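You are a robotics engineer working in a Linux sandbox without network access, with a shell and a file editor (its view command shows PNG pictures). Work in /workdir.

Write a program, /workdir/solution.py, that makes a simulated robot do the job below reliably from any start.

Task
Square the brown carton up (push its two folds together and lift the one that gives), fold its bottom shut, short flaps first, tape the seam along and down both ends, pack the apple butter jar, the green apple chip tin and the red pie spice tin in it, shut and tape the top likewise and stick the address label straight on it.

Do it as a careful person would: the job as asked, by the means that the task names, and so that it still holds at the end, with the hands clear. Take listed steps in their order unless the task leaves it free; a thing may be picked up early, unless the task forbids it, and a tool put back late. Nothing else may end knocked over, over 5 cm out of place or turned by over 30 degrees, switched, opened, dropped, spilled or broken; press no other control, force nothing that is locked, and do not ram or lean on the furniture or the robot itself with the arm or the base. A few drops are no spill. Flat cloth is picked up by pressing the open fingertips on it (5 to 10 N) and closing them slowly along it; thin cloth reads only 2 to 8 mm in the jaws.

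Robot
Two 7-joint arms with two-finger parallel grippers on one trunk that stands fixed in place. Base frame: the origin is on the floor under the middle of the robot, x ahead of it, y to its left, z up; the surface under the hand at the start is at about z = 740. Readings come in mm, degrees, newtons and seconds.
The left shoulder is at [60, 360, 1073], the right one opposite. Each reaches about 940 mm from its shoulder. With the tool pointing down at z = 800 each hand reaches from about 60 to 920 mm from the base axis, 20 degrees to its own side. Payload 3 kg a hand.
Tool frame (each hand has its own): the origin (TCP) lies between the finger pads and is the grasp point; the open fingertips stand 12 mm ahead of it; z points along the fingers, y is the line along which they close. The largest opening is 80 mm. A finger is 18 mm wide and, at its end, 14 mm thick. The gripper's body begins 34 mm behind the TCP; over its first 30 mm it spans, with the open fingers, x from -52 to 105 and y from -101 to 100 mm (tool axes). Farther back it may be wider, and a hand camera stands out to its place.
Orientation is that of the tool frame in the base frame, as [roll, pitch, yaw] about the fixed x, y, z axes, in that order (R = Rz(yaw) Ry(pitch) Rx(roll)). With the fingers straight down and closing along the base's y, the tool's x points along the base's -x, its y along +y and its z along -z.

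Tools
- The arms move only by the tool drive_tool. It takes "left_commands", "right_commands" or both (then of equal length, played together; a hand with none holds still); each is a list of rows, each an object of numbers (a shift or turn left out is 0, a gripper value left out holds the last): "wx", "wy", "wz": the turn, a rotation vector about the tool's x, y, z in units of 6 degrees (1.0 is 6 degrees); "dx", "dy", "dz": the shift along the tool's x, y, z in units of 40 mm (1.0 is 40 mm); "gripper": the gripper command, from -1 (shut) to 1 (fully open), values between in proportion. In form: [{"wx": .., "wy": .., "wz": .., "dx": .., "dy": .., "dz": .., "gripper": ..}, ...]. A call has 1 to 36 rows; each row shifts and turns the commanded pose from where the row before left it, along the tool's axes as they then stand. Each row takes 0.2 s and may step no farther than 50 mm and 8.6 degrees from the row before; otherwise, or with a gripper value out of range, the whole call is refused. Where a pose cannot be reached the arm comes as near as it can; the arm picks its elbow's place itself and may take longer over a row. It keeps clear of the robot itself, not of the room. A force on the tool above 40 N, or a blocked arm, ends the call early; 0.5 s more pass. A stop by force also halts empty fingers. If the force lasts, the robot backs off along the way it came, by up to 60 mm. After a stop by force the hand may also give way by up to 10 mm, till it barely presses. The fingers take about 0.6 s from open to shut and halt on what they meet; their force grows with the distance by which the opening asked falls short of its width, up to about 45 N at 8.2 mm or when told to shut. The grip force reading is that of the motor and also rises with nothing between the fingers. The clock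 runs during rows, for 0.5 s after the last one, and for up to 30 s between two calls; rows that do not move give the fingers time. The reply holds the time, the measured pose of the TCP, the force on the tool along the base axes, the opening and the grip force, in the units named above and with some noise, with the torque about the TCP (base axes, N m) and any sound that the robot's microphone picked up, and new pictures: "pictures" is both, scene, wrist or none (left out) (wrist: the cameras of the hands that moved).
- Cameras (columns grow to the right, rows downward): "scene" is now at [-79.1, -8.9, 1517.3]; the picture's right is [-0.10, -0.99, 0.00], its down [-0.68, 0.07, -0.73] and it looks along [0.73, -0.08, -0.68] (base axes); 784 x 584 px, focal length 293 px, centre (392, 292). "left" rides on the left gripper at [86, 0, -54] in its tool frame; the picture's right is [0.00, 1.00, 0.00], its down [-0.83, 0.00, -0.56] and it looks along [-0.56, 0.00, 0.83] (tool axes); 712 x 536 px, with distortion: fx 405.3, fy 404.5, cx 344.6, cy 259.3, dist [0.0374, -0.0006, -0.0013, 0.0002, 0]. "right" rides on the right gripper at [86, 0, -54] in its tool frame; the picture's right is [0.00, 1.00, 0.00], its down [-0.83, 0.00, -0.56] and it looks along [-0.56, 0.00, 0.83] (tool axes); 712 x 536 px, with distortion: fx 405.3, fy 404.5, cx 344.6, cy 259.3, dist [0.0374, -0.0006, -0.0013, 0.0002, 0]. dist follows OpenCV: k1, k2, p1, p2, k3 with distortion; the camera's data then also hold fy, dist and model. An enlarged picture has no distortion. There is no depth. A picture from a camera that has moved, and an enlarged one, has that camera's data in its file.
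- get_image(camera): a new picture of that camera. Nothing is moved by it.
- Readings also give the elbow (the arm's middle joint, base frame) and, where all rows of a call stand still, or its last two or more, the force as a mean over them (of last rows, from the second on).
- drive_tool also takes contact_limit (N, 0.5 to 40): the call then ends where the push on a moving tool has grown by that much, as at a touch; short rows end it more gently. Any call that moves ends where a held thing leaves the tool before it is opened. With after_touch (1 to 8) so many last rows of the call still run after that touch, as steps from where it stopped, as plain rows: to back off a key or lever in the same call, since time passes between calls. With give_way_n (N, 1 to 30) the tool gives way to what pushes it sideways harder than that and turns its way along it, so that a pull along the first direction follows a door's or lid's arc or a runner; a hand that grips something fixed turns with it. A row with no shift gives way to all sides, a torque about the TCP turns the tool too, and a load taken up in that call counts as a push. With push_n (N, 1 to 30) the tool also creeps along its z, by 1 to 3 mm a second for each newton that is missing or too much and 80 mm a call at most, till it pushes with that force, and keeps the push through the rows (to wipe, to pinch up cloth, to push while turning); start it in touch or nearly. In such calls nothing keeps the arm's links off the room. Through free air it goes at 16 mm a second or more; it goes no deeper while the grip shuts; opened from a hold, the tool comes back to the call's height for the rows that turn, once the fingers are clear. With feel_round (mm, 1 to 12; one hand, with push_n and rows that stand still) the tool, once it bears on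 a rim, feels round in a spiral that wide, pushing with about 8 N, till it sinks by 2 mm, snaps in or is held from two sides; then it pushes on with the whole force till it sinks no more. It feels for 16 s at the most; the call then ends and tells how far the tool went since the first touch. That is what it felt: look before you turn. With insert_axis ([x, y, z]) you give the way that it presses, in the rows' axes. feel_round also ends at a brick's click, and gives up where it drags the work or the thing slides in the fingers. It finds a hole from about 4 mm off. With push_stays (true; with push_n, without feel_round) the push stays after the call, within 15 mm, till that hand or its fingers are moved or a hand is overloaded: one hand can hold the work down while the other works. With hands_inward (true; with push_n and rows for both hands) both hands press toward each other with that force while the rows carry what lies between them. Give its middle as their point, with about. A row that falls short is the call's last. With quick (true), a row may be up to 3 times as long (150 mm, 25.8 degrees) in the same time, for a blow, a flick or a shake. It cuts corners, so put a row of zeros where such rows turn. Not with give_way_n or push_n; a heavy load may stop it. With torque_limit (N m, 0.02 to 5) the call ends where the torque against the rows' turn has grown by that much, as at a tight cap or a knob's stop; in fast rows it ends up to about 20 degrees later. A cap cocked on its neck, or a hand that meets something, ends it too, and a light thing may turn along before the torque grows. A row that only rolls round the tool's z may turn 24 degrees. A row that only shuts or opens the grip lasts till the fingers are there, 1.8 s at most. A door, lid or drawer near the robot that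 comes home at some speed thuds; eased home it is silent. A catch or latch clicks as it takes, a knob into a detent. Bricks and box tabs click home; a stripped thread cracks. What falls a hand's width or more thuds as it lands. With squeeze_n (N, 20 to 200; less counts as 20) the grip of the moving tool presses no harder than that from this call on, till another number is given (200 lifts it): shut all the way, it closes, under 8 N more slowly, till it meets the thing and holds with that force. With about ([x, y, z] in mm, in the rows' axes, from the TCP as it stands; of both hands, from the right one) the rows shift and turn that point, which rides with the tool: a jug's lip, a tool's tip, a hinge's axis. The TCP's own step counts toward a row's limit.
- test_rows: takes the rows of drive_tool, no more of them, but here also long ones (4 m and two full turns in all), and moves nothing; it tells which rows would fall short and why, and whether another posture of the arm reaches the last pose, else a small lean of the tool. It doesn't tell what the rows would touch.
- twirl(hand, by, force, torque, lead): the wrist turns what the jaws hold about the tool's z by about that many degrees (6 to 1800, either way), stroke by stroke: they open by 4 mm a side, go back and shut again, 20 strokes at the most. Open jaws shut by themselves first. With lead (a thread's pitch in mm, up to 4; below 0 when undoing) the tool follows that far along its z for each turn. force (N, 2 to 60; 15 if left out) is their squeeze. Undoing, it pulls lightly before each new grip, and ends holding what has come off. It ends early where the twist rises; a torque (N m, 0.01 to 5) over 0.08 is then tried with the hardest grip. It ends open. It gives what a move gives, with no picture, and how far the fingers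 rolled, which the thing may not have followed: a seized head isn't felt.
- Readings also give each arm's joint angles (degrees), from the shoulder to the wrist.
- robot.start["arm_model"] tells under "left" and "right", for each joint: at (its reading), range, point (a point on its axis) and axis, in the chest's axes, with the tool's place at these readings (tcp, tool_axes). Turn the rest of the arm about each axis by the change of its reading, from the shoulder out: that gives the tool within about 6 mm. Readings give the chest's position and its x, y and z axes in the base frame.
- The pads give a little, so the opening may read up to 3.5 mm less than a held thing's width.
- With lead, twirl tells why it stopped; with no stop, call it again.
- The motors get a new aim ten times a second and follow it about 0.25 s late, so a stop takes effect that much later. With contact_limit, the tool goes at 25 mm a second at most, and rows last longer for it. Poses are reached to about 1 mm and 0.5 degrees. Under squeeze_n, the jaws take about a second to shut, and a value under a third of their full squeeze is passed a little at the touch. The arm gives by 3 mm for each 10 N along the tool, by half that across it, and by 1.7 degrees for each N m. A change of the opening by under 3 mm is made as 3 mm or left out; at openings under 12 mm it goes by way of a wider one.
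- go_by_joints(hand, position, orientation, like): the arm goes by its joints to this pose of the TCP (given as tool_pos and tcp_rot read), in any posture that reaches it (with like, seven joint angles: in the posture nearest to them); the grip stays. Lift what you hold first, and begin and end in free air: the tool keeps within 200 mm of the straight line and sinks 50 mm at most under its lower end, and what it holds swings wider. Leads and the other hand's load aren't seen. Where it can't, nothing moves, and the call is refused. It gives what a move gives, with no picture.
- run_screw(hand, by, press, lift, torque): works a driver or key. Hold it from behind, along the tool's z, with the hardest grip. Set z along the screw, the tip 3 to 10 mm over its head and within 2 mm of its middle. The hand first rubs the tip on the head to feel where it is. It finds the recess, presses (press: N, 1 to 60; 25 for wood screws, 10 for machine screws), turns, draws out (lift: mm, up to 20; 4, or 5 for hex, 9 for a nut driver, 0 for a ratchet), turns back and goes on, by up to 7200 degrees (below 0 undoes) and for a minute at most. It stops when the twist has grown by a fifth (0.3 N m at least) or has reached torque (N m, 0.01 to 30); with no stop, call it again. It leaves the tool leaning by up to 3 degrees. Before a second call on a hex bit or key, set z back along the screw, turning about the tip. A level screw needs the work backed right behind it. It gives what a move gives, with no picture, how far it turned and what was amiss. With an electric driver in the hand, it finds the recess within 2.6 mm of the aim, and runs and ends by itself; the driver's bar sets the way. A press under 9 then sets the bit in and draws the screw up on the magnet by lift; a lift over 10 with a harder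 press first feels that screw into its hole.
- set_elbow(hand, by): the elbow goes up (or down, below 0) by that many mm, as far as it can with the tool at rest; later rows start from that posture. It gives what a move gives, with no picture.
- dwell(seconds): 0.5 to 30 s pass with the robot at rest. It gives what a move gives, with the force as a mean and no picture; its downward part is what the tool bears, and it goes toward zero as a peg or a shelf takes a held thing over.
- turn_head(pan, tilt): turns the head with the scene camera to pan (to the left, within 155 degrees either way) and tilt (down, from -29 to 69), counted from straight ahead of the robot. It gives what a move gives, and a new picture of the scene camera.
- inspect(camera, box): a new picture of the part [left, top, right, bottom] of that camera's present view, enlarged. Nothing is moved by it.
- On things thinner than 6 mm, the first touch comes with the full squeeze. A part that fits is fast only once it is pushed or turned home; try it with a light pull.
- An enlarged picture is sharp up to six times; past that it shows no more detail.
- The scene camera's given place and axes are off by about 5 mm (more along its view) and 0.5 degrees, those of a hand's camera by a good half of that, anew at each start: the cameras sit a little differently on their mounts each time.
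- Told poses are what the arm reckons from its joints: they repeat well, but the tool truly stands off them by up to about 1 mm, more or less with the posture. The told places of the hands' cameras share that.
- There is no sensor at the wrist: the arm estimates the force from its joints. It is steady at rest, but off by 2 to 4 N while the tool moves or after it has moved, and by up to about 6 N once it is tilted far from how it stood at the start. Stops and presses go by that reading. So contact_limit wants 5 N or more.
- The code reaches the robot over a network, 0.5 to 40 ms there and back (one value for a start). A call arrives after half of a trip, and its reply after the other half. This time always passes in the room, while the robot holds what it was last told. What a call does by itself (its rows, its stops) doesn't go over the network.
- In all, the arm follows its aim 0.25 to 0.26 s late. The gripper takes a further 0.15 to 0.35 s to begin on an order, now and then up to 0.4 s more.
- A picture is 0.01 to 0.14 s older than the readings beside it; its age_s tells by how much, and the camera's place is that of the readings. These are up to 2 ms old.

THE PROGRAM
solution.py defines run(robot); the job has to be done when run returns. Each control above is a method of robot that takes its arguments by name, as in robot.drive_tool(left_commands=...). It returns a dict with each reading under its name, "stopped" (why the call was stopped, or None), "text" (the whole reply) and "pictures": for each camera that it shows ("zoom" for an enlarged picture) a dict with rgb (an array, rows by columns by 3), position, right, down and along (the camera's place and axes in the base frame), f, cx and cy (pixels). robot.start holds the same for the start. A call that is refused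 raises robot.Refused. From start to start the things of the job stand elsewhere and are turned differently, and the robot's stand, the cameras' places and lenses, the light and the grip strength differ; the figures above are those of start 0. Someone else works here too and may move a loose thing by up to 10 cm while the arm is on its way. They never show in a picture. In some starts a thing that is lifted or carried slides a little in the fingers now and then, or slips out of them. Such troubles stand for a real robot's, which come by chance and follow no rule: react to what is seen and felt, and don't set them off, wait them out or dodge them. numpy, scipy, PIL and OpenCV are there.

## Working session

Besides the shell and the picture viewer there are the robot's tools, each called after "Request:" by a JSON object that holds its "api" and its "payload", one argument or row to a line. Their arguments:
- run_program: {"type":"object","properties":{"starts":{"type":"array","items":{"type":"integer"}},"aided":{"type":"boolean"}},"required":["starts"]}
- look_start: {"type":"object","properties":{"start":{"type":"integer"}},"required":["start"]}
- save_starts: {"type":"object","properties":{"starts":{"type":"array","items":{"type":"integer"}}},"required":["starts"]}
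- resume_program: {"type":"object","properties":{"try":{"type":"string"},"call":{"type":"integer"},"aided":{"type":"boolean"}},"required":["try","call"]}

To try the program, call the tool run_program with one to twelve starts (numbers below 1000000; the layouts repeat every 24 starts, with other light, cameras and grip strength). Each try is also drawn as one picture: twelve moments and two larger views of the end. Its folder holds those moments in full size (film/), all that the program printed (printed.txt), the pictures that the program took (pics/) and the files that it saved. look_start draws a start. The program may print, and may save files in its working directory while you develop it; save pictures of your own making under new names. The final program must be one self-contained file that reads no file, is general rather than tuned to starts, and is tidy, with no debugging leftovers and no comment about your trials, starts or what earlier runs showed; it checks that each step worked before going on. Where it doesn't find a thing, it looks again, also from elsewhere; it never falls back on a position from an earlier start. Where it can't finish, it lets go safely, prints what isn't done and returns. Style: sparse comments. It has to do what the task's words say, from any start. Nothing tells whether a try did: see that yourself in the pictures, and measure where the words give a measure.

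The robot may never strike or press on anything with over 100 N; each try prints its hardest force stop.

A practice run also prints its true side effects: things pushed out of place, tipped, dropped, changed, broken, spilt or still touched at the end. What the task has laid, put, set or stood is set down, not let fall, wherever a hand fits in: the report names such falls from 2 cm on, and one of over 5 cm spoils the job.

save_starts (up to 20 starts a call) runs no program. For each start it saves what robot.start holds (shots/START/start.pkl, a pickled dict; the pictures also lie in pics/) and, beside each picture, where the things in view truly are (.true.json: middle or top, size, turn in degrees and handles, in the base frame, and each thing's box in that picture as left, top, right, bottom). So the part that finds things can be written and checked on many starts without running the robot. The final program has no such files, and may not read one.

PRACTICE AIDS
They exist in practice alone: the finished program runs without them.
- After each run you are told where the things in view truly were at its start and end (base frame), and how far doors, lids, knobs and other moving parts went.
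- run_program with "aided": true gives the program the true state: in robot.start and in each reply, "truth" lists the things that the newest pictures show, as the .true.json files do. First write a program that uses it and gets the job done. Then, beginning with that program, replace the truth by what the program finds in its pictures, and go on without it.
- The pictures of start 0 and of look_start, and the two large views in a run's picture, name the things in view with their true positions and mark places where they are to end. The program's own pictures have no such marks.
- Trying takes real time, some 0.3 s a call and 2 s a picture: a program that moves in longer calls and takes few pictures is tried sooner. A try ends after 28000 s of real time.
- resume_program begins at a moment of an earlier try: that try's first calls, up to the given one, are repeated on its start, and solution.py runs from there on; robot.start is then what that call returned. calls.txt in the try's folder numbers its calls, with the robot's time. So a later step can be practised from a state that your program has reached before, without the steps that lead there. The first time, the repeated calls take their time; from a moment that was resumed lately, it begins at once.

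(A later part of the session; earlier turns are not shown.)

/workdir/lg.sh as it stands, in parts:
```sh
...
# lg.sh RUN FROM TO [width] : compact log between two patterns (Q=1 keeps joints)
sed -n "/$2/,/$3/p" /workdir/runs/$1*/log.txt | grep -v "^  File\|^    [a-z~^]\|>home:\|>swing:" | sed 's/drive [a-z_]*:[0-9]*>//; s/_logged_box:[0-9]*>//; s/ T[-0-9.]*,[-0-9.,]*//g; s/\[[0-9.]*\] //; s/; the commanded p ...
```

Request:
{"api": "run_program", "payload": {
  "starts": [1,4,5,6,7,8,9,10,11,12,13,14],
  "aided": true
}}

```text
start 1: the program ran to its end; ended at 930 s after 456 calls; force stops 0; side effects: none; picture: runs/061_start1/film.png
truly, at the start (base frame, mm): brown carton middle [730.0, -40.0, 742.0], turned -90.0 degrees; apple butter jar middle [653.0, 194.0, 773.0], turned -56.0 degrees; brown carton inside top [685.0, -40.0, 813.0], turned -90.0 degrees; green apple chip tin middle [687.0, 276.0, 775.0], turned 80.0 degrees; red pie spice tin middle [719.0, 100.0, 767.0], turned -21.0 degrees; address label middle [650.0, -390.0, 815.0], turned -90.0 degrees; brown carton back bottom flap middle [644.0, -180.0, 751.0], turned to 0.0 degrees (shut 90.0, open 0.0); brown carton right bottom flap middle [648.0, -210.0, 744.0], turned to -0.0 degrees (shut 90.0, open 0.0); label feeder middle [676.0, -390.0, 777.0], turned -90.0 degrees; brown carton left bottom flap middle [648.0, -10.0, 748.0], turned to 0.0 degrees (shut 90.0, open 0.0); brown carton back wall middle [730.0, -180.0, 751.0], turned to 178.0 degrees (shut 90.0, open 0.0); brown carton left wall middle [730.0, -10.0, 748.0], turned to 2.0 degrees (shut 90.0, open 0.0); brown carton front bottom flap middle [644.0, -40.0, 742.0], turned to 0.0 degrees (shut 90.0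, open 0.0)
truly, at the end (base frame, mm): brown carton middle [648.0, -89.0, 792.0], turned 178.0 degrees; apple butter jar middle [716.0, -21.0, 780.0], turned -58.0 degrees; green apple chip tin middle [605.0, -18.0, 782.0], turned 47.0 degrees; red pie spice tin middle [662.0, -19.0, 773.0], turned 33.0 degrees; address label middle [650.0, -390.0, 815.0], turned -90.0 degrees; brown carton back top flap middle [653.0, 32.0, 870.0], turned to 40.1 degrees (shut 90.0, open 0.0); brown carton front top flap middle [649.0, -67.0, 871.0], turned to 37.2 degrees (shut 90.0, open 0.0); brown carton right top flap middle [585.0, -14.0, 842.0], turned to 85.7 degrees (shut 90.0, open 0.0); brown carton left top flap middle [717.0, -19.0, 842.0], turned to 85.6 degrees (shut 90.0, open 0.0); brown carton back wall middle [654.0, 55.0, 792.0], turned to 90.1 degrees (shut 90.0, open 0.0); brown carton right wall middle [549.0, -13.0, 792.0], turned to 89.9 degrees (shut 90.0, open 0.0); brown carton left wall middle [753.0, -21.0, 792.0], turned to 89.9 degrees (shut 90.0, open 0.0); brown carton back bottom flap middle [653.0, 19.0, 742.0], turned to 90.0 degrees (shut 90.0, open 0.0); brown carton front bottom flap middle [650.0, -53.0, 742.0], turned to 90.0 degrees (shut 90.0, open 0.0); brown carton left bottom flap middle [717.0, -19.0, 745.0], turned to 89.7 degrees (shut 90.0, open 0.0); red tape gun middle [841.0, -264.0, 789.0], turned 179.0 degrees
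truly, parts that move: brown carton back bottom flap turns from 90 (shut) to 0 (open) degrees: 0 at the start, -11.2 to 90.3 on the way, 90 at the end; brown carton right bottom flap turns from 90 (shut) to 0 (open) degrees: -0 at the start, -0 to 111.7 on the way, 89.8 at the end; brown carton left bottom flap turns from 90 (shut) to 0 (open) degrees: 0 at the start, 0 to 110.9 on the way, 89.7 at the end; brown carton back wall turns from 90 (shut) to 0 (open) degrees: 178 at the start, 45 to 178 on the way, 90.1 at the end; brown carton left wall turns from 90 (shut) to 0 (open) degrees: 2 at the start, 2 to 135 on the way, 89.9 at the end; brown carton front bottom flap turns from 90 (shut) to 0 (open) degrees: 0 at the start, -0.3 to 90.3 on the way, 90 at the end; brown carton back top flap turns from 90 (shut) to 0 (open) degrees: 0 at the start, -96.5 to 90.3 on the way, 40.1 at the end; brown carton left top flap turns from 90 (shut) to 0 (open) degrees: 0 at the start, -6.5 to 105.9 on the way, 85.6 at the end
Trying again: stopped in row 14 (right hand): the held thing left the tool; the commanded pose is now the measured one
Trying again: stopped in row 7 (left hand): the held thing left the tool; the commanded pose is now the measured one
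Trying again: the tape gun is not to be seen
Trying again: the tape gun is not to be seen
Trying again: the tape gun is not to be seen
Trying again: the tape gun is not to be seen
Trying again: the tape gun is not to be seen
Trying again: the tape gun is not to be seen
Trying again: the tape gun is not to be seen
Trying again: the tape gun is not to be seen
FAILED tape2 at call 456: Trouble('the tape gun is not to be seen')

start 4: the program ran to its end; ended at 626 s after 295 calls; force stops 0; side effects: parcel butter was dropped, not set down; apple butter jar was let fall 11 cm into its place; picture: runs/061_start4/film.png
truly, at the start (base frame, mm): brown carton middle [699.0, -10.0, 742.0], turned -98.0 degrees; apple butter jar middle [664.0, 163.0, 773.0], turned 157.0 degrees; brown carton inside top [655.0, -3.0, 813.0], turned -98.0 degrees; green apple chip tin middle [726.0, 317.0, 775.0], turned 114.0 degrees; red pie spice tin middle [747.0, 179.0, 767.0], turned -142.0 degrees; address label middle [646.0, -312.0, 815.0], turned -94.0 degrees; brown carton back bottom flap middle [594.0, -136.0, 751.0], turned to 0.0 degrees (shut 90.0, open 0.0); brown carton back wall middle [680.0, -148.0, 751.0], turned to 178.0 degrees (shut 90.0, open 0.0); brown carton front bottom flap middle [614.0, 2.0, 742.0], turned to 0.0 degrees (shut 90.0, open 0.0); label feeder middle [672.0, -314.0, 777.0], turned -94.0 degrees; brown carton left bottom flap middle [622.0, 32.0, 748.0], turned to 0.0 degrees (shut 90.0, open 0.0); brown carton back top flap middle [765.0, -160.0, 751.0], turned to 0.0 degrees (shut 90.0, open 0.0); brown carton left wall middle [703.0, 20.0, 748.0], turned to 2.0 degrees (shut 90.0, open 0.0); brown carton front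 top flap middle [785.0, -21.0, 742.0], turned to 0.0 degrees (shut 90.0, open 0.0); brown carton left top flap middle [785.0, 9.0, 748.0], turned to 0.0 degrees (shut 90.0, open 0.0)
truly, at the end (base frame, mm): brown carton middle [641.0, -86.0, 792.0], turned 177.0 degrees; apple butter jar middle [760.0, 441.0, 766.0], turned 134.0 degrees; brown carton inside top [645.0, -14.0, 748.0], turned 177.0 degrees; green apple chip tin middle [606.0, 391.0, 775.0], turned 114.0 degrees; red pie spice tin middle [607.0, 486.0, 767.0], turned 157.0 degrees; address label middle [646.0, -312.0, 815.0], turned -94.0 degrees; brown carton right top flap middle [543.0, -9.0, 875.0], turned to 0.0 degrees (shut 90.0, open 0.0); brown carton back top flap middle [650.0, 85.0, 866.0], turned to -49.4 degrees (shut 90.0, open 0.0); brown carton front top flap middle [639.0, -113.0, 867.0], turned to -48.5 degrees (shut 90.0, open 0.0); brown carton left top flap middle [747.0, -20.0, 875.0], turned to -0.3 degrees (shut 90.0, open 0.0); brown carton back wall middle [648.0, 58.0, 792.0], turned to 90.2 degrees (shut 90.0, open 0.0); brown carton right wall middle [543.0, -9.0, 792.0], turned to 89.8 degrees (shut 90.0, open 0.0); brown carton left wall middle [746.0, -20.0, 792.0], turned to 89.8 degrees (shut 90.0, open 0.0); brown carton right bottom flap middle [579.0, -11.0, 746.0], turned to 89.9 degrees (shut 90.0, open 0.0); brown carton back bottom flap middle [647.0, 22.0, 742.0], turned to 90.2 degrees (shut 90.0, open 0.0); brown carton front bottom flap middle [643.0, -50.0, 742.0], turned to 90.2 degrees (shut 90.0, open 0.0)
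truly, parts that move: brown carton back bottom flap turns from 90 (shut) to 0 (open) degrees: 0 at the start, -13.6 to 90.3 on the way, 90.2 at the end; brown carton back wall turns from 90 (shut) to 0 (open) degrees: 178 at the start, 45 to 178 on the way, 90.2 at the end; brown carton front bottom flap turns from 90 (shut) to 0 (open) degrees: 0 at the start, 0 to 90.3 on the way, 90.2 at the end; brown carton left bottom flap turns from 90 (shut) to 0 (open) degrees: 0 at the start, 0 to 111.3 on the way, 89.9 at the end; brown carton back top flap turns from 90 (shut) to 0 (open) degrees: 0 at the start, -97.6 to 3.7 on the way, -49.4 at the end; brown carton left wall turns from 90 (shut) to 0 (open) degrees: 2 at the start, 2 to 135 on the way, 89.8 at the end; brown carton front top flap turns from 90 (shut) to 0 (open) degrees: 0 at the start, -96.8 to 1.4 on the way, -48.5 at the end; brown carton left top flap turns from 90 (shut) to 0 (open) degrees: 0 at the start, -7.7 to 0 on the way, -0.3 at the end
Trying again: stopped in row 7 (left hand): the held thing left the tool; the commanded pose is now the measured one
Trying again: the apple butter jar is not to be seen
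Trying again: the apple butter jar is not to be seen
FAILED jar at call 295: Trouble('the apple butter jar is not to be seen')

start 5: the program ran to its end; ended at 1050 s after 484 calls; force stops 0; side effects: red pie spice tin was let fall 2 cm into its place; picture: runs/061_start5/film.png
truly, at the start (base frame, mm): apple butter jar middle [683.0, 303.0, 773.0], turned 45.0 degrees; brown carton inside top [772.0, 41.0, 813.0], turned 172.0 degrees; green apple chip tin middle [787.0, 392.0, 775.0], turned -169.0 degrees; red pie spice tin middle [829.0, 176.0, 767.0], turned 45.0 degrees; address label middle [600.0, -240.0, 815.0], turned -90.0 degrees; brown carton back top flap middle [616.0, -70.0, 751.0], turned to 0.0 degrees (shut 90.0, open 0.0); label feeder middle [626.0, -240.0, 777.0], turned -90.0 degrees; brown carton right top flap middle [586.0, -62.0, 744.0], turned to -0.0 degrees (shut 90.0, open 0.0); brown carton back bottom flap middle [639.0, 101.0, 751.0], turned to 0.0 degrees (shut 90.0, open 0.0); brown carton right bottom flap middle [608.0, 101.0, 744.0], turned to -0.0 degrees (shut 90.0, open 0.0); brown carton back wall middle [627.0, 15.0, 751.0], turned to 178.0 degrees (shut 90.0, open 0.0); brown carton right wall middle [597.0, 19.0, 744.0], turned to 2.0 degrees (shut 90.0, open 0.0); brown carton front top flap middle [754.0, -89.0, 742.0], turned to 0.0 degrees (shut 90.0, open 0.0); brown carton front bottom flap middle [777.0, 82.0, 742.0], turned to 0.0 degrees (shut 90.0, open 0.0); brown carton left top flap middle [785.0, -89.0, 748.0], turned to 0.0 degrees (shut 90.0, open 0.0); brown carton left bottom flap middle [807.0, 74.0, 748.0], turned to 0.0 degrees (shut 90.0, open 0.0)
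truly, at the end (base frame, mm): brown carton middle [608.0, -51.0, 792.0], turned 180.0 degrees; address label middle [612.0, -7.0, 845.0], turned -90.0 degrees; label feeder middle [626.0, -241.0, 777.0], turned -90.0 degrees; red tape gun middle [729.0, -387.0, 769.0], turned 10.0 degrees
truly, parts that move: brown carton back top flap turns from 90 (shut) to 0 (open) degrees: 0 at the start, -96.7 to 90.3 on the way, 90.3 at the end; brown carton right top flap turns from 90 (shut) to 0 (open) degrees: -0 at the start, -0.4 to 106.7 on the way, 89.9 at the end; brown carton back bottom flap turns from 90 (shut) to 0 (open) degrees: 0 at the start, -12.4 to 90.3 on the way, 90 at the end; brown carton right bottom flap turns from 90 (shut) to 0 (open) degrees: -0 at the start, -0 to 111.4 on the way, 89.7 at the end; brown carton back wall turns from 90 (shut) to 0 (open) degrees: 178 at the start, 45 to 178 on the way, 90.2 at the end; brown carton right wall turns from 90 (shut) to 0 (open) degrees: 2 at the start, 2 to 91.7 on the way, 89.8 at the end; brown carton front top flap turns from 90 (shut) to 0 (open) degrees: 0 at the start, -98.2 to 90.3 on the way, 90.3 at the end; brown carton front bottom flap turns from 90 (shut) to 0 (open) degrees: 0 at the start, -0.2 to 90.3 on the way, 90 at the end
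Trying again: a flap has not stayed folded
done to press, call 484

start 6: the program ran to its end; ended at 1073 s after 491 calls; force stops 0; side effects: red pie spice tin was let fall 2 cm into its place; picture: runs/061_start6/film.png
truly, at the start (base frame, mm): brown carton middle [648.0, 80.0, 742.0], turned -72.0 degrees; apple butter jar middle [591.0, 297.0, 773.0], turned 178.0 degrees; brown carton inside top [606.0, 66.0, 813.0], turned -72.0 degrees; green apple chip tin middle [807.0, 351.0, 775.0], turned -105.0 degrees; red pie spice tin middle [728.0, 383.0, 767.0], turned 83.0 degrees; address label middle [542.0, -258.0, 815.0], turned -107.0 degrees; label feeder middle [566.0, -266.0, 777.0], turned -107.0 degrees; brown carton back bottom flap middle [609.0, -80.0, 751.0], turned to 0.0 degrees (shut 90.0, open 0.0); brown carton back wall middle [691.0, -53.0, 751.0], turned to 178.0 degrees (shut 90.0, open 0.0); brown carton back top flap middle [774.0, -26.0, 751.0], turned to 0.0 degrees (shut 90.0, open 0.0); brown carton front bottom flap middle [566.0, 53.0, 742.0], turned to 0.0 degrees (shut 90.0, open 0.0); red tape gun middle [722.0, -434.0, 769.0], turned -12.0 degrees; brown carton left wall middle [639.0, 109.0, 748.0], turned to 2.0 degrees (shut 90.0, open 0.0); brown carton left bottom flap middle [560.0, 83.0, 748.0], turned to 0.0 degrees (shut 90.0, open 0.0); brown carton front top flap middle [730.0, 107.0, 742.0], turned to 0.0 degrees (shut 90.0, open 0.0); brown carton left top flap middle [717.0, 134.0, 748.0], turned to 0.0 degrees (shut 90.0, open 0.0)
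truly, at the end (base frame, mm): brown carton middle [613.0, -63.0, 792.0], turned -178.0 degrees; address label middle [616.0, -19.0, 845.0], turned -88.0 degrees; label feeder middle [567.0, -267.0, 777.0], turned -107.0 degrees; red tape gun middle [720.0, -434.0, 769.0], turned -12.0 degrees
truly, parts that move: brown carton back bottom flap turns from 90 (shut) to 0 (open) degrees: 0 at the start, -15 to 90.3 on the way, 90 at the end; brown carton back wall turns from 90 (shut) to 0 (open) degrees: 178 at the start, 45 to 178 on the way, 90.1 at the end; brown carton back top flap turns from 90 (shut) to 0 (open) degrees: 0 at the start, -97.2 to 90.3 on the way, 90.3 at the end; brown carton front bottom flap turns from 90 (shut) to 0 (open) degrees: 0 at the start, -0.1 to 90.3 on the way, 90 at the end; brown carton left wall turns from 90 (shut) to 0 (open) degrees: 2 at the start, 2 to 135 on the way, 89.9 at the end; brown carton left bottom flap turns from 90 (shut) to 0 (open) degrees: 0 at the start, 0 to 112 on the way, 89.7 at the end; brown carton front top flap turns from 90 (shut) to 0 (open) degrees: 0 at the start, -98 to 90.3 on the way, 90.3 at the end; brown carton left top flap turns from 90 (shut) to 0 (open) degrees: 0 at the start, -9.1 to 105.6 on the way, 89.9 at the end
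Trying again: the red pie spice tin is not where it was
Trying again: the tape gun caught on the carton
Trying again: stopped in row 4 (left hand): the held thing left the tool; the commanded pose is now the measured one
done to press, call 491

start 7: the program ran to its end; ended at 961 s after 437 calls; force stops 0; side effects: red pie spice tin was let fall 2 cm into its place; picture: runs/061_start7/film.png
truly, at the start (base frame, mm): brown carton middle [697.0, 163.0, 742.0], turned -79.0 degrees; apple butter jar middle [721.0, 322.0, 773.0], turned -121.0 degrees; brown carton inside top [653.0, 155.0, 813.0], turned -79.0 degrees; green apple chip tin middle [851.0, 395.0, 775.0], turned -155.0 degrees; red pie spice tin middle [554.0, 312.0, 767.0], turned -173.0 degrees; address label middle [579.0, -167.0, 815.0], turned -86.0 degrees; brown carton left bottom flap middle [611.0, 178.0, 748.0], turned to 0.0 degrees (shut 90.0, open 0.0); brown carton left wall middle [692.0, 193.0, 748.0], turned to 2.0 degrees (shut 90.0, open 0.0); brown carton front bottom flap middle [612.0, 148.0, 742.0], turned to 0.0 degrees (shut 90.0, open 0.0); label feeder middle [605.0, -166.0, 777.0], turned -86.0 degrees; brown carton left top flap middle [773.0, 208.0, 748.0], turned to 0.0 degrees (shut 90.0, open 0.0); brown carton back bottom flap middle [638.0, 10.0, 751.0], turned to 0.0 degrees (shut 90.0, open 0.0); brown carton right bottom flap middle [647.0, -19.0, 744.0], turned to -0.0 degrees (shut 90.0, open 0.0); brown carton front top flap middle [782.0, 179.0, 742.0], turned to 0.0 degrees (shut 90.0, open 0.0)
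truly, at the end (base frame, mm): brown carton middle [618.0, -43.0, 792.0], turned -177.0 degrees; address label middle [612.0, 2.0, 845.0], turned -87.0 degrees; label feeder middle [605.0, -166.0, 777.0], turned -86.0 degrees
truly, parts that move: brown carton left bottom flap turns from 90 (shut) to 0 (open) degrees: 0 at the start, 0 to 112.8 on the way, 89.7 at the end; brown carton left wall turns from 90 (shut) to 0 (open) degrees: 2 at the start, 2 to 135 on the way, 89.9 at the end; brown carton front bottom flap turns from 90 (shut) to 0 (open) degrees: 0 at the start, -0.3 to 90.3 on the way, 90 at the end; brown carton left top flap turns from 90 (shut) to 0 (open) degrees: 0 at the start, -5.2 to 104.4 on the way, 89.8 at the end; brown carton back bottom flap turns from 90 (shut) to 0 (open) degrees: 0 at the start, -9.9 to 90.3 on the way, 90 at the end; brown carton right bottom flap turns from 90 (shut) to 0 (open) degrees: -0 at the start, -0 to 111.8 on the way, 89.8 at the end; brown carton front top flap turns from 90 (shut) to 0 (open) degrees: 0 at the start, -95.2 to 90.3 on the way, 90.2 at the end; brown carton back wall turns from 90 (shut) to 0 (open) degrees: 178 at the start, 45 to 178 on the way, 90.1 at the end
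done to press, call 437

start 8: the program ran to its end; ended at 62 s after 49 calls; force stops 0; side effects: parcel apples was dropped, not set down; green apple chip tin was let fall 8 cm into its place; picture: runs/061_start8/film.png
truly, at the start (base frame, mm): brown carton middle [676.0, 35.0, 742.0], turned -95.0 degrees; apple butter jar middle [713.0, 202.0, 773.0], turned -156.0 degrees; brown carton inside top [631.0, 38.0, 813.0], turned -95.0 degrees; green apple chip tin middle [920.0, 117.0, 775.0], turned 140.0 degrees; red pie spice tin middle [721.0, 314.0, 767.0], turned 102.0 degrees; address label middle [704.0, -290.0, 815.0], turned -91.0 degrees; brown carton right bottom flap middle [579.0, -128.0, 744.0], turned to -0.0 degrees (shut 90.0, open 0.0); brown carton back bottom flap middle [578.0, -97.0, 751.0], turned to 0.0 degrees (shut 90.0, open 0.0); brown carton back wall middle [664.0, -105.0, 751.0], turned to 178.0 degrees (shut 90.0, open 0.0); label feeder middle [730.0, -290.0, 777.0], turned -91.0 degrees; brown carton left bottom flap middle [596.0, 72.0, 748.0], turned to 0.0 degrees (shut 90.0, open 0.0); brown carton left wall middle [678.0, 65.0, 748.0], turned to 2.0 degrees (shut 90.0, open 0.0); brown carton back top flap middle [750.0, -112.0, 751.0], turned to 0.0 degrees (shut 90.0, open 0.0); brown carton front bottom flap middle [590.0, 42.0, 742.0], turned to 0.0 degrees (shut 90.0, open 0.0); brown carton left top flap middle [760.0, 57.0, 748.0], turned to 0.0 degrees (shut 90.0, open 0.0); brown carton front top flap middle [762.0, 27.0, 742.0], turned to 0.0 degrees (shut 90.0, open 0.0)
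truly, at the end (base frame, mm): brown carton middle [676.0, 35.0, 742.0], turned -95.0 degrees; apple butter jar middle [713.0, 202.0, 773.0], turned -156.0 degrees; brown carton inside top [631.0, 38.0, 813.0], turned -95.0 degrees; green apple chip tin middle [991.0, 105.0, 767.0], turned 95.0 degrees; red pie spice tin middle [721.0, 314.0, 767.0], turned 102.0 degrees; address label middle [704.0, -290.0, 815.0], turned -91.0 degrees; brown carton left bottom flap middle [596.0, 72.0, 748.0], turned to 0.0 degrees (shut 90.0, open 0.0); brown carton front bottom flap middle [590.0, 42.0, 742.0], turned to 0.0 degrees (shut 90.0, open 0.0); brown carton left wall middle [678.0, 65.0, 748.0], turned to 2.0 degrees (shut 90.0, open 0.0); brown carton back bottom flap middle [578.0, -97.0, 751.0], turned to 0.0 degrees (shut 90.0, open 0.0); brown carton back wall middle [664.0, -105.0, 751.0], turned to 178.0 degrees (shut 90.0, open 0.0); brown carton right bottom flap middle [579.0, -128.0, 744.0], turned to -0.0 degrees (shut 90.0, open 0.0); brown carton right wall middle [661.0, -135.0, 744.0], turned to 2.0 degrees (shut 90.0, open 0.0); brown carton left top flap middle [760.0, 57.0, 748.0], turned to 0.0 degrees (shut 90.0, open 0.0); brown carton front top flap middle [762.0, 27.0, 742.0], turned to 0.0 degrees (shut 90.0, open 0.0); brown carton back top flap middle [750.0, -112.0, 751.0], turned to 0.0 degrees (shut 90.0, open 0.0)
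truly, parts that move: brown carton right bottom flap turns from 90 (shut) to 0 (open) degrees: -0 at the start, -0 to -0 on the way, -0 at the end; brown carton back bottom flap turns from 90 (shut) to 0 (open) degrees: 0 at the start, 0 to 0 on the way, 0 at the end; brown carton back wall turns from 90 (shut) to 0 (open) degrees: 178 at the start, 178 to 178 on the way, 178 at the end; brown carton left bottom flap turns from 90 (shut) to 0 (open) degrees: 0 at the start, 0 to 0 on the way, 0 at the end; brown carton left wall turns from 90 (shut) to 0 (open) degrees: 2 at the start, 2 to 2 on the way, 2 at the end; brown carton back top flap turns from 90 (shut) to 0 (open) degrees: 0 at the start, 0 to 0 on the way, 0 at the end; brown carton front bottom flap turns from 90 (shut) to 0 (open) degrees: 0 at the start, 0 to 0 on the way, 0 at the end; brown carton left top flap turns from 90 (shut) to 0 (open) degrees: 0 at the start, 0 to 0 on the way, 0 at the end
Trying again: stopped in row 7 (left hand): the held thing left the tool; the commanded pose is now the measured one
Trying again: the green apple chip tin is not to be seen
FAILED room at call 49: Trouble('the green apple chip tin is not to be seen')

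start 9: the program ran to its end; ended at 658 s after 301 calls; force stops 0; side effects: none; picture: runs/061_start9/film.png
truly, at the start (base frame, mm): brown carton middle [608.0, 5.0, 742.0], turned -96.0 degrees; apple butter jar middle [306.0, -37.0, 773.0], turned 36.0 degrees; brown carton inside top [564.0, 9.0, 813.0], turned -96.0 degrees; green apple chip tin middle [480.0, 324.0, 775.0], turned -75.0 degrees; red pie spice tin middle [359.0, 152.0, 767.0], turned -9.0 degrees; address label middle [331.0, -328.0, 815.0], turned -113.0 degrees; brown carton back bottom flap middle [508.0, -126.0, 751.0], turned to 0.0 degrees (shut 90.0, open 0.0); label feeder middle [355.0, -338.0, 777.0], turned -113.0 degrees; brown carton back wall middle [594.0, -134.0, 751.0], turned to 178.0 degrees (shut 90.0, open 0.0); brown carton back top flap middle [680.0, -143.0, 751.0], turned to 0.0 degrees (shut 90.0, open 0.0); brown carton left bottom flap middle [529.0, 43.0, 748.0], turned to 0.0 degrees (shut 90.0, open 0.0); brown carton left wall middle [611.0, 35.0, 748.0], turned to 2.0 degrees (shut 90.0, open 0.0); brown carton front bottom flap middle [522.0, 14.0, 742.0], turned to 0.0 degrees (shut 90.0, open 0.0); brown carton left top flap middle [693.0, 26.0, 748.0], turned to 0.0 degrees (shut 90.0, open 0.0); brown carton front top flap middle [694.0, -4.0, 742.0], turned to 0.0 degrees (shut 90.0, open 0.0); red tape gun middle [539.0, -530.0, 769.0], turned 4.0 degrees
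truly, at the end (base frame, mm): brown carton middle [539.0, 12.0, 861.0], turned 8.0 degrees; apple butter jar middle [678.0, 380.0, 773.0], turned 34.0 degrees; brown carton inside top [528.0, 83.0, 906.0], turned 8.0 degrees; green apple chip tin middle [480.0, 381.0, 775.0], turned -75.0 degrees; red pie spice tin middle [581.0, 382.0, 767.0], turned 36.0 degrees; address label middle [331.0, -328.0, 815.0], turned -113.0 degrees; label feeder middle [355.0, -338.0, 777.0], turned -113.0 degrees; red tape gun middle [540.0, -532.0, 769.0], turned 4.0 degrees; brown carton back wall middle [518.0, 154.0, 861.0], turned to 90.2 degrees (shut 90.0, open 0.0); brown carton back bottom flap middle [523.0, 119.0, 912.0], turned to 90.3 degrees (shut 90.0, open 0.0); brown carton left bottom flap middle [463.0, 73.0, 908.0], turned to 90.0 degrees (shut 90.0, open 0.0); brown carton back top flap middle [518.0, 154.0, 775.0], turned to 0.6 degrees (shut 90.0, open 0.0); brown carton right bottom flap middle [594.0, 93.0, 908.0], turned to 90.0 degrees (shut 90.0, open 0.0); brown carton left wall middle [428.0, 68.0, 861.0], turned to 89.8 degrees (shut 90.0, open 0.0); brown carton front bottom flap middle [534.0, 47.0, 912.0], turned to 90.3 degrees (shut 90.0, open 0.0); brown carton right wall middle [629.0, 98.0, 861.0], turned to 89.8 degrees (shut 90.0, open 0.0)
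truly, parts that move: brown carton back bottom flap turns from 90 (shut) to 0 (open) degrees: 0 at the start, -11.1 to 90.3 on the way, 90.3 at the end; brown carton back wall turns from 90 (shut) to 0 (open) degrees: 178 at the start, 45 to 178 on the way, 90.2 at the end; brown carton back top flap turns from 90 (shut) to 0 (open) degrees: 0 at the start, -0.2 to 4.4 on the way, 0.6 at the end; brown carton left bottom flap turns from 90 (shut) to 0 (open) degrees: 0 at the start, 0 to 112.9 on the way, 90 at the end; brown carton left wall turns from 90 (shut) to 0 (open) degrees: 2 at the start, 2 to 135 on the way, 89.8 at the end; brown carton front bottom flap turns from 90 (shut) to 0 (open) degrees: 0 at the start, -0.1 to 90.3 on the way, 90.3 at the end; brown carton left top flap turns from 90 (shut) to 0 (open) degrees: 0 at the start, 0 to 0 on the way, -0 at the end; brown carton front top flap turns from 90 (shut) to 0 (open) degrees: 0 at the start, -0.1 to 1.9 on the way, 0.8 at the end
Trying again: the green apple chip tin is not where it was
Trying again: the tape does not run along the seam and down both ends
Trying again: the tape does not run along the seam and down both ends
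FAILED tape1 at call 301: Trouble('the tape does not run along the seam and down both ends')

start 10: the program ran to its end; ended at 59 s after 49 calls; force stops 0; side effects: none; picture: runs/061_start10/film.png
truly, at the start (base frame, mm): brown carton middle [628.0, 76.0, 742.0], turned -72.0 degrees; apple butter jar middle [694.0, 417.0, 773.0], turned -8.0 degrees; brown carton inside top [586.0, 63.0, 813.0], turned -72.0 degrees; green apple chip tin middle [684.0, 279.0, 775.0], turned 80.0 degrees; red pie spice tin middle [550.0, 255.0, 767.0], turned -96.0 degrees; address label middle [689.0, -266.0, 815.0], turned -108.0 degrees; brown carton back bottom flap middle [589.0, -83.0, 751.0], turned to 0.0 degrees (shut 90.0, open 0.0); brown carton back wall middle [671.0, -57.0, 751.0], turned to 178.0 degrees (shut 90.0, open 0.0); label feeder middle [713.0, -274.0, 777.0], turned -108.0 degrees; brown carton front bottom flap middle [546.0, 50.0, 742.0], turned to 0.0 degrees (shut 90.0, open 0.0); brown carton left bottom flap middle [540.0, 80.0, 748.0], turned to 0.0 degrees (shut 90.0, open 0.0); brown carton back top flap middle [753.0, -30.0, 751.0], turned to 0.0 degrees (shut 90.0, open 0.0); brown carton left wall middle [619.0, 105.0, 748.0], turned to 2.0 degrees (shut 90.0, open 0.0); brown carton left top flap middle [697.0, 130.0, 748.0], turned to 0.0 degrees (shut 90.0, open 0.0); brown carton front top flap middle [710.0, 103.0, 742.0], turned to 0.0 degrees (shut 90.0, open 0.0)
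truly, at the end (base frame, mm): brown carton middle [628.0, 76.0, 742.0], turned -72.0 degrees; apple butter jar middle [694.0, 417.0, 773.0], turned -8.0 degrees; brown carton inside top [586.0, 63.0, 813.0], turned -72.0 degrees; green apple chip tin middle [743.0, 215.0, 767.0], turned 46.0 degrees; red pie spice tin middle [550.0, 255.0, 767.0], turned -96.0 degrees; address label middle [689.0, -266.0, 815.0], turned -108.0 degrees; brown carton back bottom flap middle [589.0, -83.0, 751.0], turned to 0.0 degrees (shut 90.0, open 0.0); brown carton back wall middle [671.0, -57.0, 751.0], turned to 178.0 degrees (shut 90.0, open 0.0); brown carton front bottom flap middle [546.0, 50.0, 742.0], turned to 0.0 degrees (shut 90.0, open 0.0); brown carton left bottom flap middle [540.0, 80.0, 748.0], turned to 0.0 degrees (shut 90.0, open 0.0); brown carton left wall middle [619.0, 105.0, 748.0], turned to 2.0 degrees (shut 90.0, open 0.0); brown carton right bottom flap middle [602.0, -111.0, 744.0], turned to -0.0 degrees (shut 90.0, open 0.0); brown carton right wall middle [680.0, -86.0, 744.0], turned to 2.0 degrees (shut 90.0, open 0.0); brown carton back top flap middle [753.0, -30.0, 751.0], turned to 0.0 degrees (shut 90.0, open 0.0); brown carton left top flap middle [697.0, 130.0, 748.0], turned to 0.0 degrees (shut 90.0, open 0.0); brown carton front top flap middle [710.0, 103.0, 742.0], turned to 0.0 degrees (shut 90.0, open 0.0)
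truly, parts that move: brown carton back bottom flap turns from 90 (shut) to 0 (open) degrees: 0 at the start, 0 to 0 on the way, 0 at the end; brown carton back wall turns from 90 (shut) to 0 (open) degrees: 178 at the start, 178 to 178 on the way, 178 at the end; brown carton front bottom flap turns from 90 (shut) to 0 (open) degrees: 0 at the start, 0 to 0 on the way, 0 at the end; brown carton left bottom flap turns from 90 (shut) to 0 (open) degrees: 0 at the start, 0 to 0 on the way, 0 at the end; brown carton back top flap turns from 90 (shut) to 0 (open) degrees: 0 at the start, 0 to 0 on the way, 0 at the end; brown carton left wall turns from 90 (shut) to 0 (open) degrees: 2 at the start, 2 to 2 on the way, 2 at the end; brown carton left top flap turns from 90 (shut) to 0 (open) degrees: 0 at the start, 0 to 0 on the way, 0 at the end; brown carton front top flap turns from 90 (shut) to 0 (open) degrees: 0 at the start, 0 to 0 on the way, 0 at the end
Trying again: stopped in row 5 (left hand): the held thing left the tool; the commanded pose is now the measured one
Trying again: the green apple chip tin is not to be seen
FAILED room at call 49: Trouble('the green apple chip tin is not to be seen')

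start 11: the program ran to its end; ended at 984 s after 451 calls; force stops 0; side effects: red pie spice tin was let fall 2 cm into its place; picture: runs/061_start11/film.png
truly, at the start (base frame, mm): brown carton middle [587.0, 50.0, 742.0], turned -84.0 degrees; apple butter jar middle [793.0, 208.0, 773.0], turned 122.0 degrees; brown carton inside top [543.0, 45.0, 813.0], turned -84.0 degrees; green apple chip tin middle [754.0, 305.0, 775.0], turned 105.0 degrees; red pie spice tin middle [669.0, 246.0, 767.0], turned -88.0 degrees; address label middle [593.0, -270.0, 815.0], turned -93.0 degrees; label feeder middle [619.0, -271.0, 777.0], turned -93.0 degrees; brown carton right top flap middle [687.0, -111.0, 744.0], turned to -0.0 degrees (shut 90.0, open 0.0); brown carton right wall middle [605.0, -120.0, 744.0], turned to 2.0 degrees (shut 90.0, open 0.0); brown carton back wall middle [602.0, -89.0, 751.0], turned to 178.0 degrees (shut 90.0, open 0.0); brown carton back top flap middle [687.0, -81.0, 751.0], turned to 0.0 degrees (shut 90.0, open 0.0); brown carton left bottom flap middle [502.0, 71.0, 748.0], turned to 0.0 degrees (shut 90.0, open 0.0); brown carton left wall middle [584.0, 80.0, 748.0], turned to 2.0 degrees (shut 90.0, open 0.0); brown carton back bottom flap middle [516.0, -98.0, 751.0], turned to 0.0 degrees (shut 90.0, open 0.0); red tape gun middle [724.0, -464.0, 769.0], turned 13.0 degrees; brown carton left top flap middle [666.0, 88.0, 748.0], turned to 0.0 degrees (shut 90.0, open 0.0)
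truly, at the end (base frame, mm): brown carton middle [610.0, -58.0, 792.0], turned -179.0 degrees; address label middle [607.0, -15.0, 845.0], turned -89.0 degrees; label feeder middle [619.0, -271.0, 777.0], turned -93.0 degrees; red tape gun middle [725.0, -463.0, 769.0], turned 13.0 degrees
truly, parts that move: brown carton right top flap turns from 90 (shut) to 0 (open) degrees: -0 at the start, -0 to 106.7 on the way, 89.9 at the end; brown carton right wall turns from 90 (shut) to 0 (open) degrees: 2 at the start, 2 to 135 on the way, 89.9 at the end; brown carton back wall turns from 90 (shut) to 0 (open) degrees: 178 at the start, 45 to 178 on the way, 90.1 at the end; brown carton back top flap turns from 90 (shut) to 0 (open) degrees: 0 at the start, -96.9 to 90.3 on the way, 90.3 at the end; brown carton left bottom flap turns from 90 (shut) to 0 (open) degrees: 0 at the start, 0 to 113.4 on the way, 89.7 at the end; brown carton left wall turns from 90 (shut) to 0 (open) degrees: 2 at the start, 2 to 135 on the way, 89.9 at the end; brown carton back bottom flap turns from 90 (shut) to 0 (open) degrees: 0 at the start, -12.5 to 90.3 on the way, 90 at the end; brown carton left top flap turns from 90 (shut) to 0 (open) degrees: 0 at the start, -7.2 to 106.4 on the way, 89.9 at the end
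Trying again: the green apple chip tin is not where it was
done to press, call 451

start 12: the program ran to its end; ended at 1046 s after 488 calls; force stops 0; side effects: red pie spice tin was let fall 2 cm into its place; picture: runs/061_start12/film.png
truly, at the start (base frame, mm): brown carton middle [638.0, -40.0, 742.0], turned -92.0 degrees; apple butter jar middle [512.0, 133.0, 773.0], turned 94.0 degrees; brown carton inside top [593.0, -39.0, 813.0], turned -92.0 degrees; green apple chip tin middle [830.0, 49.0, 775.0], turned -126.0 degrees; red pie spice tin middle [670.0, 158.0, 767.0], turned -140.0 degrees; address label middle [621.0, -350.0, 815.0], turned -117.0 degrees; label feeder middle [644.0, -362.0, 777.0], turned -117.0 degrees; brown carton right bottom flap middle [551.0, -208.0, 744.0], turned to -0.0 degrees (shut 90.0, open 0.0); brown carton back bottom flap middle [548.0, -178.0, 751.0], turned to 0.0 degrees (shut 90.0, open 0.0); brown carton right wall middle [633.0, -211.0, 744.0], turned to 2.0 degrees (shut 90.0, open 0.0); brown carton back wall middle [634.0, -180.0, 751.0], turned to 178.0 degrees (shut 90.0, open 0.0); brown carton right top flap middle [716.0, -213.0, 744.0], turned to -0.0 degrees (shut 90.0, open 0.0); brown carton back top flap middle [720.0, -183.0, 751.0], turned to 0.0 degrees (shut 90.0, open 0.0); brown carton left wall middle [638.0, -10.0, 748.0], turned to 2.0 degrees (shut 90.0, open 0.0); brown carton left bottom flap middle [556.0, -8.0, 748.0], turned to 0.0 degrees (shut 90.0, open 0.0); brown carton left top flap middle [721.0, -13.0, 748.0], turned to 0.0 degrees (shut 90.0, open 0.0)
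truly, at the end (base frame, mm): brown carton middle [614.0, -64.0, 792.0], turned -178.0 degrees; address label middle [610.0, -19.0, 845.0], turned -88.0 degrees; label feeder middle [644.0, -362.0, 777.0], turned -117.0 degrees; red tape gun middle [739.0, -525.0, 769.0], turned -7.0 degrees
truly, parts that move: brown carton right bottom flap turns from 90 (shut) to 0 (open) degrees: -0 at the start, -0 to 112 on the way, 89.8 at the end; brown carton back bottom flap turns from 90 (shut) to 0 (open) degrees: 0 at the start, -15.2 to 90.3 on the way, 90 at the end; brown carton right wall turns from 90 (shut) to 0 (open) degrees: 2 at the start, 2 to 135 on the way, 89.9 at the end; brown carton back wall turns from 90 (shut) to 0 (open) degrees: 178 at the start, 45 to 178 on the way, 90.1 at the end; brown carton right top flap turns from 90 (shut) to 0 (open) degrees: -0 at the start, -0 to 106.7 on the way, 89.7 at the end; brown carton back top flap turns from 90 (shut) to 0 (open) degrees: 0 at the start, -98.6 to 90.1 on the way, 90.1 at the end; brown carton left wall turns from 90 (shut) to 0 (open) degrees: 2 at the start, 2 to 135 on the way, 89.9 at the end; brown carton left bottom flap turns from 90 (shut) to 0 (open) degrees: 0 at the start, 0 to 110.8 on the way, 89.7 at the end
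Trying again: the green apple chip tin is not where it was
Trying again: stopped in row 4 (left hand): the held thing left the tool; the commanded pose is now the measured one
Trying again: stopped in row 5 (left hand): the held thing left the tool; the commanded pose is now the measured one
done to press, call 488

start 13: the program ran to its end; ended at 999 s after 459 calls; force stops 0; side effects: red pie spice tin was let fall 2 cm into its place; picture: runs/061_start13/film.png
truly, at the start (base frame, mm): brown carton middle [658.0, 21.0, 742.0], turned -103.0 degrees; apple butter jar middle [680.0, 214.0, 773.0], turned -89.0 degrees; brown carton inside top [615.0, 31.0, 813.0], turned -103.0 degrees; green apple chip tin middle [592.0, 303.0, 775.0], turned -70.0 degrees; red pie spice tin middle [771.0, 303.0, 767.0], turned -12.0 degrees; address label middle [627.0, -298.0, 815.0], turned -109.0 degrees; label feeder middle [652.0, -307.0, 777.0], turned -109.0 degrees; brown carton right wall middle [620.0, -145.0, 744.0], turned to 2.0 degrees (shut 90.0, open 0.0); brown carton back wall middle [627.0, -116.0, 751.0], turned to 178.0 degrees (shut 90.0, open 0.0); brown carton right bottom flap middle [540.0, -127.0, 744.0], turned to -0.0 degrees (shut 90.0, open 0.0); brown carton back bottom flap middle [543.0, -97.0, 751.0], turned to 0.0 degrees (shut 90.0, open 0.0); brown carton right top flap middle [700.0, -164.0, 744.0], turned to -0.0 degrees (shut 90.0, open 0.0); brown carton back top flap middle [711.0, -135.0, 751.0], turned to 0.0 degrees (shut 90.0, open 0.0); brown carton left bottom flap middle [584.0, 68.0, 748.0], turned to 0.0 degrees (shut 90.0, open 0.0); brown carton front bottom flap middle [574.0, 40.0,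 742.0], turned to 0.0 degrees (shut 90.0, open 0.0); brown carton left wall middle [665.0, 50.0, 748.0], turned to 2.0 degrees (shut 90.0, open 0.0)
truly, at the end (base frame, mm): brown carton middle [608.0, -61.0, 792.0], turned -179.0 degrees; address label middle [609.0, -16.0, 845.0], turned -88.0 degrees; label feeder middle [652.0, -307.0, 777.0], turned -108.0 degrees; red tape gun middle [708.0, -523.0, 769.0], turned 30.0 degrees
truly, parts that move: brown carton right wall turns from 90 (shut) to 0 (open) degrees: 2 at the start, 2 to 135 on the way, 89.8 at the end; brown carton back wall turns from 90 (shut) to 0 (open) degrees: 178 at the start, 45 to 178 on the way, 90.2 at the end; brown carton right bottom flap turns from 90 (shut) to 0 (open) degrees: -0 at the start, -0 to 111.7 on the way, 89.7 at the end; brown carton back bottom flap turns from 90 (shut) to 0 (open) degrees: 0 at the start, -11.2 to 90.1 on the way, 90 at the end; brown carton right top flap turns from 90 (shut) to 0 (open) degrees: -0 at the start, -0 to 106.8 on the way, 89.9 at the end; brown carton back top flap turns from 90 (shut) to 0 (open) degrees: 0 at the start, -98.8 to 90.3 on the way, 90.3 at the end; brown carton left bottom flap turns from 90 (shut) to 0 (open) degrees: 0 at the start, 0 to 110.4 on the way, 89.7 at the end; brown carton front bottom flap turns from 90 (shut) to 0 (open) degrees: 0 at the start, 0 to 90.3 on the way, 90 at the end
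Trying again: a flap has not stayed folded
done to press, call 459

start 14: the program ran to its end; ended at 740 s after 324 calls; force stops 0; side effects: none; picture: runs/061_start14/film.png
truly, at the start (base frame, mm): brown carton middle [629.0, 117.0, 742.0], turned -88.0 degrees; apple butter jar middle [591.0, 453.0, 773.0], turned -112.0 degrees; brown carton inside top [585.0, 115.0, 813.0], turned -88.0 degrees; green apple chip tin middle [558.0, 290.0, 775.0], turned -75.0 degrees; red pie spice tin middle [730.0, 287.0, 767.0], turned 134.0 degrees; address label middle [541.0, -214.0, 815.0], turned -95.0 degrees; brown carton back bottom flap middle [548.0, -26.0, 751.0], turned to 0.0 degrees (shut 90.0, open 0.0); label feeder middle [567.0, -217.0, 777.0], turned -95.0 degrees; brown carton back wall middle [634.0, -23.0, 751.0], turned to 178.0 degrees (shut 90.0, open 0.0); brown carton front bottom flap middle [543.0, 114.0, 742.0], turned to 0.0 degrees (shut 90.0, open 0.0); brown carton left bottom flap middle [546.0, 144.0, 748.0], turned to 0.0 degrees (shut 90.0, open 0.0); brown carton back top flap middle [720.0, -20.0, 751.0], turned to 0.0 degrees (shut 90.0, open 0.0); brown carton left wall middle [628.0, 147.0, 748.0], turned to 2.0 degrees (shut 90.0, open 0.0); brown carton front top flap middle [716.0, 120.0, 742.0], turned to 0.0 degrees (shut 90.0, open 0.0); brown carton left top flap middle [711.0, 150.0, 748.0], turned to 0.0 degrees (shut 90.0, open 0.0)
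truly, at the end (base frame, mm): brown carton middle [603.0, 26.0, 861.0], turned -1.0 degrees; apple butter jar middle [606.0, 487.0, 773.0], turned -128.0 degrees; brown carton inside top [604.0, 98.0, 906.0], turned -1.0 degrees; green apple chip tin middle [505.0, 508.0, 775.0], turned -75.0 degrees; red pie spice tin middle [568.0, 588.0, 767.0], turned 150.0 degrees; address label middle [541.0, -214.0, 815.0], turned -95.0 degrees; brown carton back wall middle [605.0, 170.0, 861.0], turned to 90.2 degrees (shut 90.0, open 0.0); brown carton back bottom flap middle [605.0, 134.0, 912.0], turned to 90.1 degrees (shut 90.0, open 0.0); label feeder middle [567.0, -217.0, 777.0], turned -95.0 degrees; brown carton left bottom flap middle [538.0, 99.0, 908.0], turned to 89.8 degrees (shut 90.0, open 0.0); brown carton left wall middle [503.0, 100.0, 861.0], turned to 89.8 degrees (shut 90.0, open 0.0); brown carton back top flap middle [605.0, 167.0, 775.0], turned to 4.1 degrees (shut 90.0, open 0.0); brown carton right bottom flap middle [671.0, 97.0, 908.0], turned to 89.8 degrees (shut 90.0, open 0.0); brown carton front bottom flap middle [604.0, 62.0, 912.0], turned to 90.1 degrees (shut 90.0, open 0.0); brown carton left top flap middle [503.0, 100.0, 779.0], turned to 0.0 degrees (shut 90.0, open 0.0)
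truly, parts that move: brown carton back bottom flap turns from 90 (shut) to 0 (open) degrees: 0 at the start, -15.4 to 90.2 on the way, 90.1 at the end; brown carton back wall turns from 90 (shut) to 0 (open) degrees: 178 at the start, 45 to 178 on the way, 90.2 at the end; brown carton front bottom flap turns from 90 (shut) to 0 (open) degrees: 0 at the start, -0.2 to 90.1 on the way, 90.1 at the end; brown carton left bottom flap turns from 90 (shut) to 0 (open) degrees: 0 at the start, 0 to 110.6 on the way, 89.8 at the end; brown carton back top flap turns from 90 (shut) to 0 (open) degrees: 0 at the start, -0.1 to 6.4 on the way, 4.1 at the end; brown carton left wall turns from 90 (shut) to 0 (open) degrees: 2 at the start, 2 to 135 on the way, 89.8 at the end; brown carton front top flap turns from 90 (shut) to 0 (open) degrees: 0 at the start, -0.4 to 1.5 on the way, 0.8 at the end; brown carton left top flap turns from 90 (shut) to 0 (open) degrees: 0 at the start, 0 to 0 on the way, 0 at the end
Trying again: a flap has not stayed folded
Trying again: a flap has not stayed folded
Trying again: a flap has not stayed folded
Trying again: the tape does not run along the seam and down both ends
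Trying again: the tape does not run along the seam and down both ends
FAILED tape1 at call 324: Trouble('the tape does not run along the seam and down both ends')
```

```bash
cd /workdir; for s in 1 4 6 8 10 12; do echo "--- $s"; grep -B5 "held thing left" runs/061_start$s/log.txt | grep -v "^!!\|get_i\|^--" | sed 's/drive [a-z_]*:[0-9]*>//; s/ T[-0-9.]*,[-0-9.,]*//g; s/; the commanded pose.*//; s/ q[-0-9,]*//g; s/stopped in //' | cut -c1-170; done
```

```text
--- 1
184 [423.0] run_tape:1426 |r p414.6,19.2,1018.1 F-0.4,-5.1,-5.7 o23.0 g24 
185 [424.7] leave_seam:1436 |r p414.8,19.4,1107.9 F-3.4,-4.4,-6.1 o23.0 g24 
186 [429.8] leave_seam:1438 |l p449.8,450.0,1050.3 F0.0,-1.3,-0.8 o59.9 g0 
187 [432.1] leave_seam:1440 |r p623.6,2.9,1171.3 F-1.7,-5.4,-5.8 o22.1 g24 
189 [435.6] put_gun_down:1310 |r p689.0,-241.3,1124.8 F-2.2,-3.4,-1.8 o0.0 g19 STOP row 14 (right hand): the held thing left the tool
279 [615.0] take_good:878 |l p706.1,374.9,846.3 F-0.5,-0.8,-0.8 o79.9 g0 
280 [616.3] take_good:879 |l p705.2,374.8,821.5 F0.5,-0.4,-0.1 o79.9 g0 
282 [618.3] take_good:884 |l p705.8,377.2,793.1 F-0.3,0.4,-0.3 o79.9 g0 
283 [620.1] take_good:886 |l p705.9,377.1,793.2 F-0.4,0.5,-0.3 o43.2 g24 
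284 [622.0] lower_into_box:1630 |l p705.6,377.7,944.7 F-0.2,-0.2,0.2 o0.0 g19 STOP row 7 (left hand): the held thing left the tool
--- 4
248 [561.0] take_good:878 |l p705.6,387.3,856.1 F-0.2,0.9,0.7 o80.0 g0 
249 [562.3] take_good:879 |l p705.2,387.0,832.0 F-0.9,1.8,1.5 o80.0 g0 
251 [564.2] take_good:884 |l p707.1,390.4,803.7 F-1.5,1.5,1.7 o80.0 g0 
252 [566.0] take_good:886 |l p707.1,390.3,803.6 F-1.5,1.6,1.7 o51.7 g31 
253 [568.1] lower_into_box:1630 |l p706.9,390.4,962.0 F-0.8,1.6,0.4 o0.0 g24 STOP row 7 (left hand): the held thing left the tool
--- 6
286 [630.7] take_good:878 |l p702.6,446.9,854.2 F-0.8,-0.6,0.5 o79.9 g0 
287 [632.0] take_good:879 |l p702.4,448.0,830.5 F-0.8,-0.3,2.1 o79.9 g0 
289 [633.9] take_good:884 |l p704.9,449.3,803.1 F-1.0,-1.0,0.4 o79.9 g0 
290 [635.9] take_good:886 |l p704.9,449.3,803.1 F-0.9,-1.0,0.5 o51.5 g38 
291 [637.2] lower_into_box:1630 |l p705.4,450.1,893.7 F-0.5,-1.0,0.3 o9.7 g0 STOP row 4 (left hand): the held thing left the tool
--- 8
22 [29.3] take_good:878 |l p919.5,114.2,858.6 F0.4,-0.1,1.7 o80.0 g0 
23 [30.6] take_good:879 |l p919.9,114.5,834.5 F0.9,-0.8,2.7 o80.0 g0 
25 [33.2] take_good:884 |l p922.9,114.8,791.0 F-1.5,1.1,1.8 o80.0 g0 
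26 [35.0] take_good:886 |l p922.8,114.7,791.1 F-1.3,0.3,0.8 o54.0 g40 
27 [36.8] put_one_aside:927 |l p872.0,161.4,883.9 F1.1,-0.1,1.0 o36.0 g0 STOP row 7 (left hand): the held thing left the tool
--- 10
22 [26.8] take_good:878 |l p682.5,276.5,860.9 F-0.7,0.9,0.6 o80.0 g0 
23 [28.2] take_good:879 |l p682.6,276.4,836.5 F0.0,0.4,0.7 o80.0 g0 
25 [30.8] take_good:884 |l p683.2,277.3,792.7 F-0.9,0.1,2.1 o80.0 g0 
26 [32.6] take_good:886 |l p683.2,277.4,792.6 F-0.9,0.2,2.0 o53.0 g21 
27 [34.1] put_one_aside:927 |l p676.4,285.5,884.3 F0.6,-0.5,0.0 o0.0 g5 STOP row 5 (left hand): the held thing left the tool
--- 12
30 [40.4] take_good:878 |l p806.4,-3.6,860.7 F-1.8,-0.2,-1.0 o80.0 g0 
31 [41.7] take_good:879 |l p806.1,-4.0,835.5 F-0.8,0.0,-0.8 o80.0 g0 
33 [44.2] take_good:884 |l p807.6,-3.7,792.1 F-0.7,-0.1,0.2 o80.0 g0 
34 [46.1] take_good:886 |l p807.6,-3.7,792.0 F-0.6,-0.4,0.3 o54.0 g44 
35 [47.4] put_one_aside:927 |l p807.7,-3.0,873.7 F-1.2,-0.2,-1.4 o0.0 g35 STOP row 4 (left hand): the held thing left the tool
68 [106.5] take_good:878 |l p512.1,131.5,857.1 F-0.6,-1.1,-1.7 o79.8 g0 
69 [107.9] take_good:879 |l p512.1,132.2,832.6 F-0.5,-0.7,0.6 o79.8 g0 
71 [110.4] take_good:884 |l p512.8,134.0,788.5 F-0.9,0.5,0.5 o79.8 g0 
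72 [112.5] take_good:886 |l p512.8,133.9,788.6 F-0.8,0.5,-0.1 o51.9 g44 
73 [113.9] put_one_aside:927 |l p514.6,136.2,880.2 F-1.4,0.3,-0.7 o0.0 g34 STOP row 5 (left hand): the held thing left the tool
```

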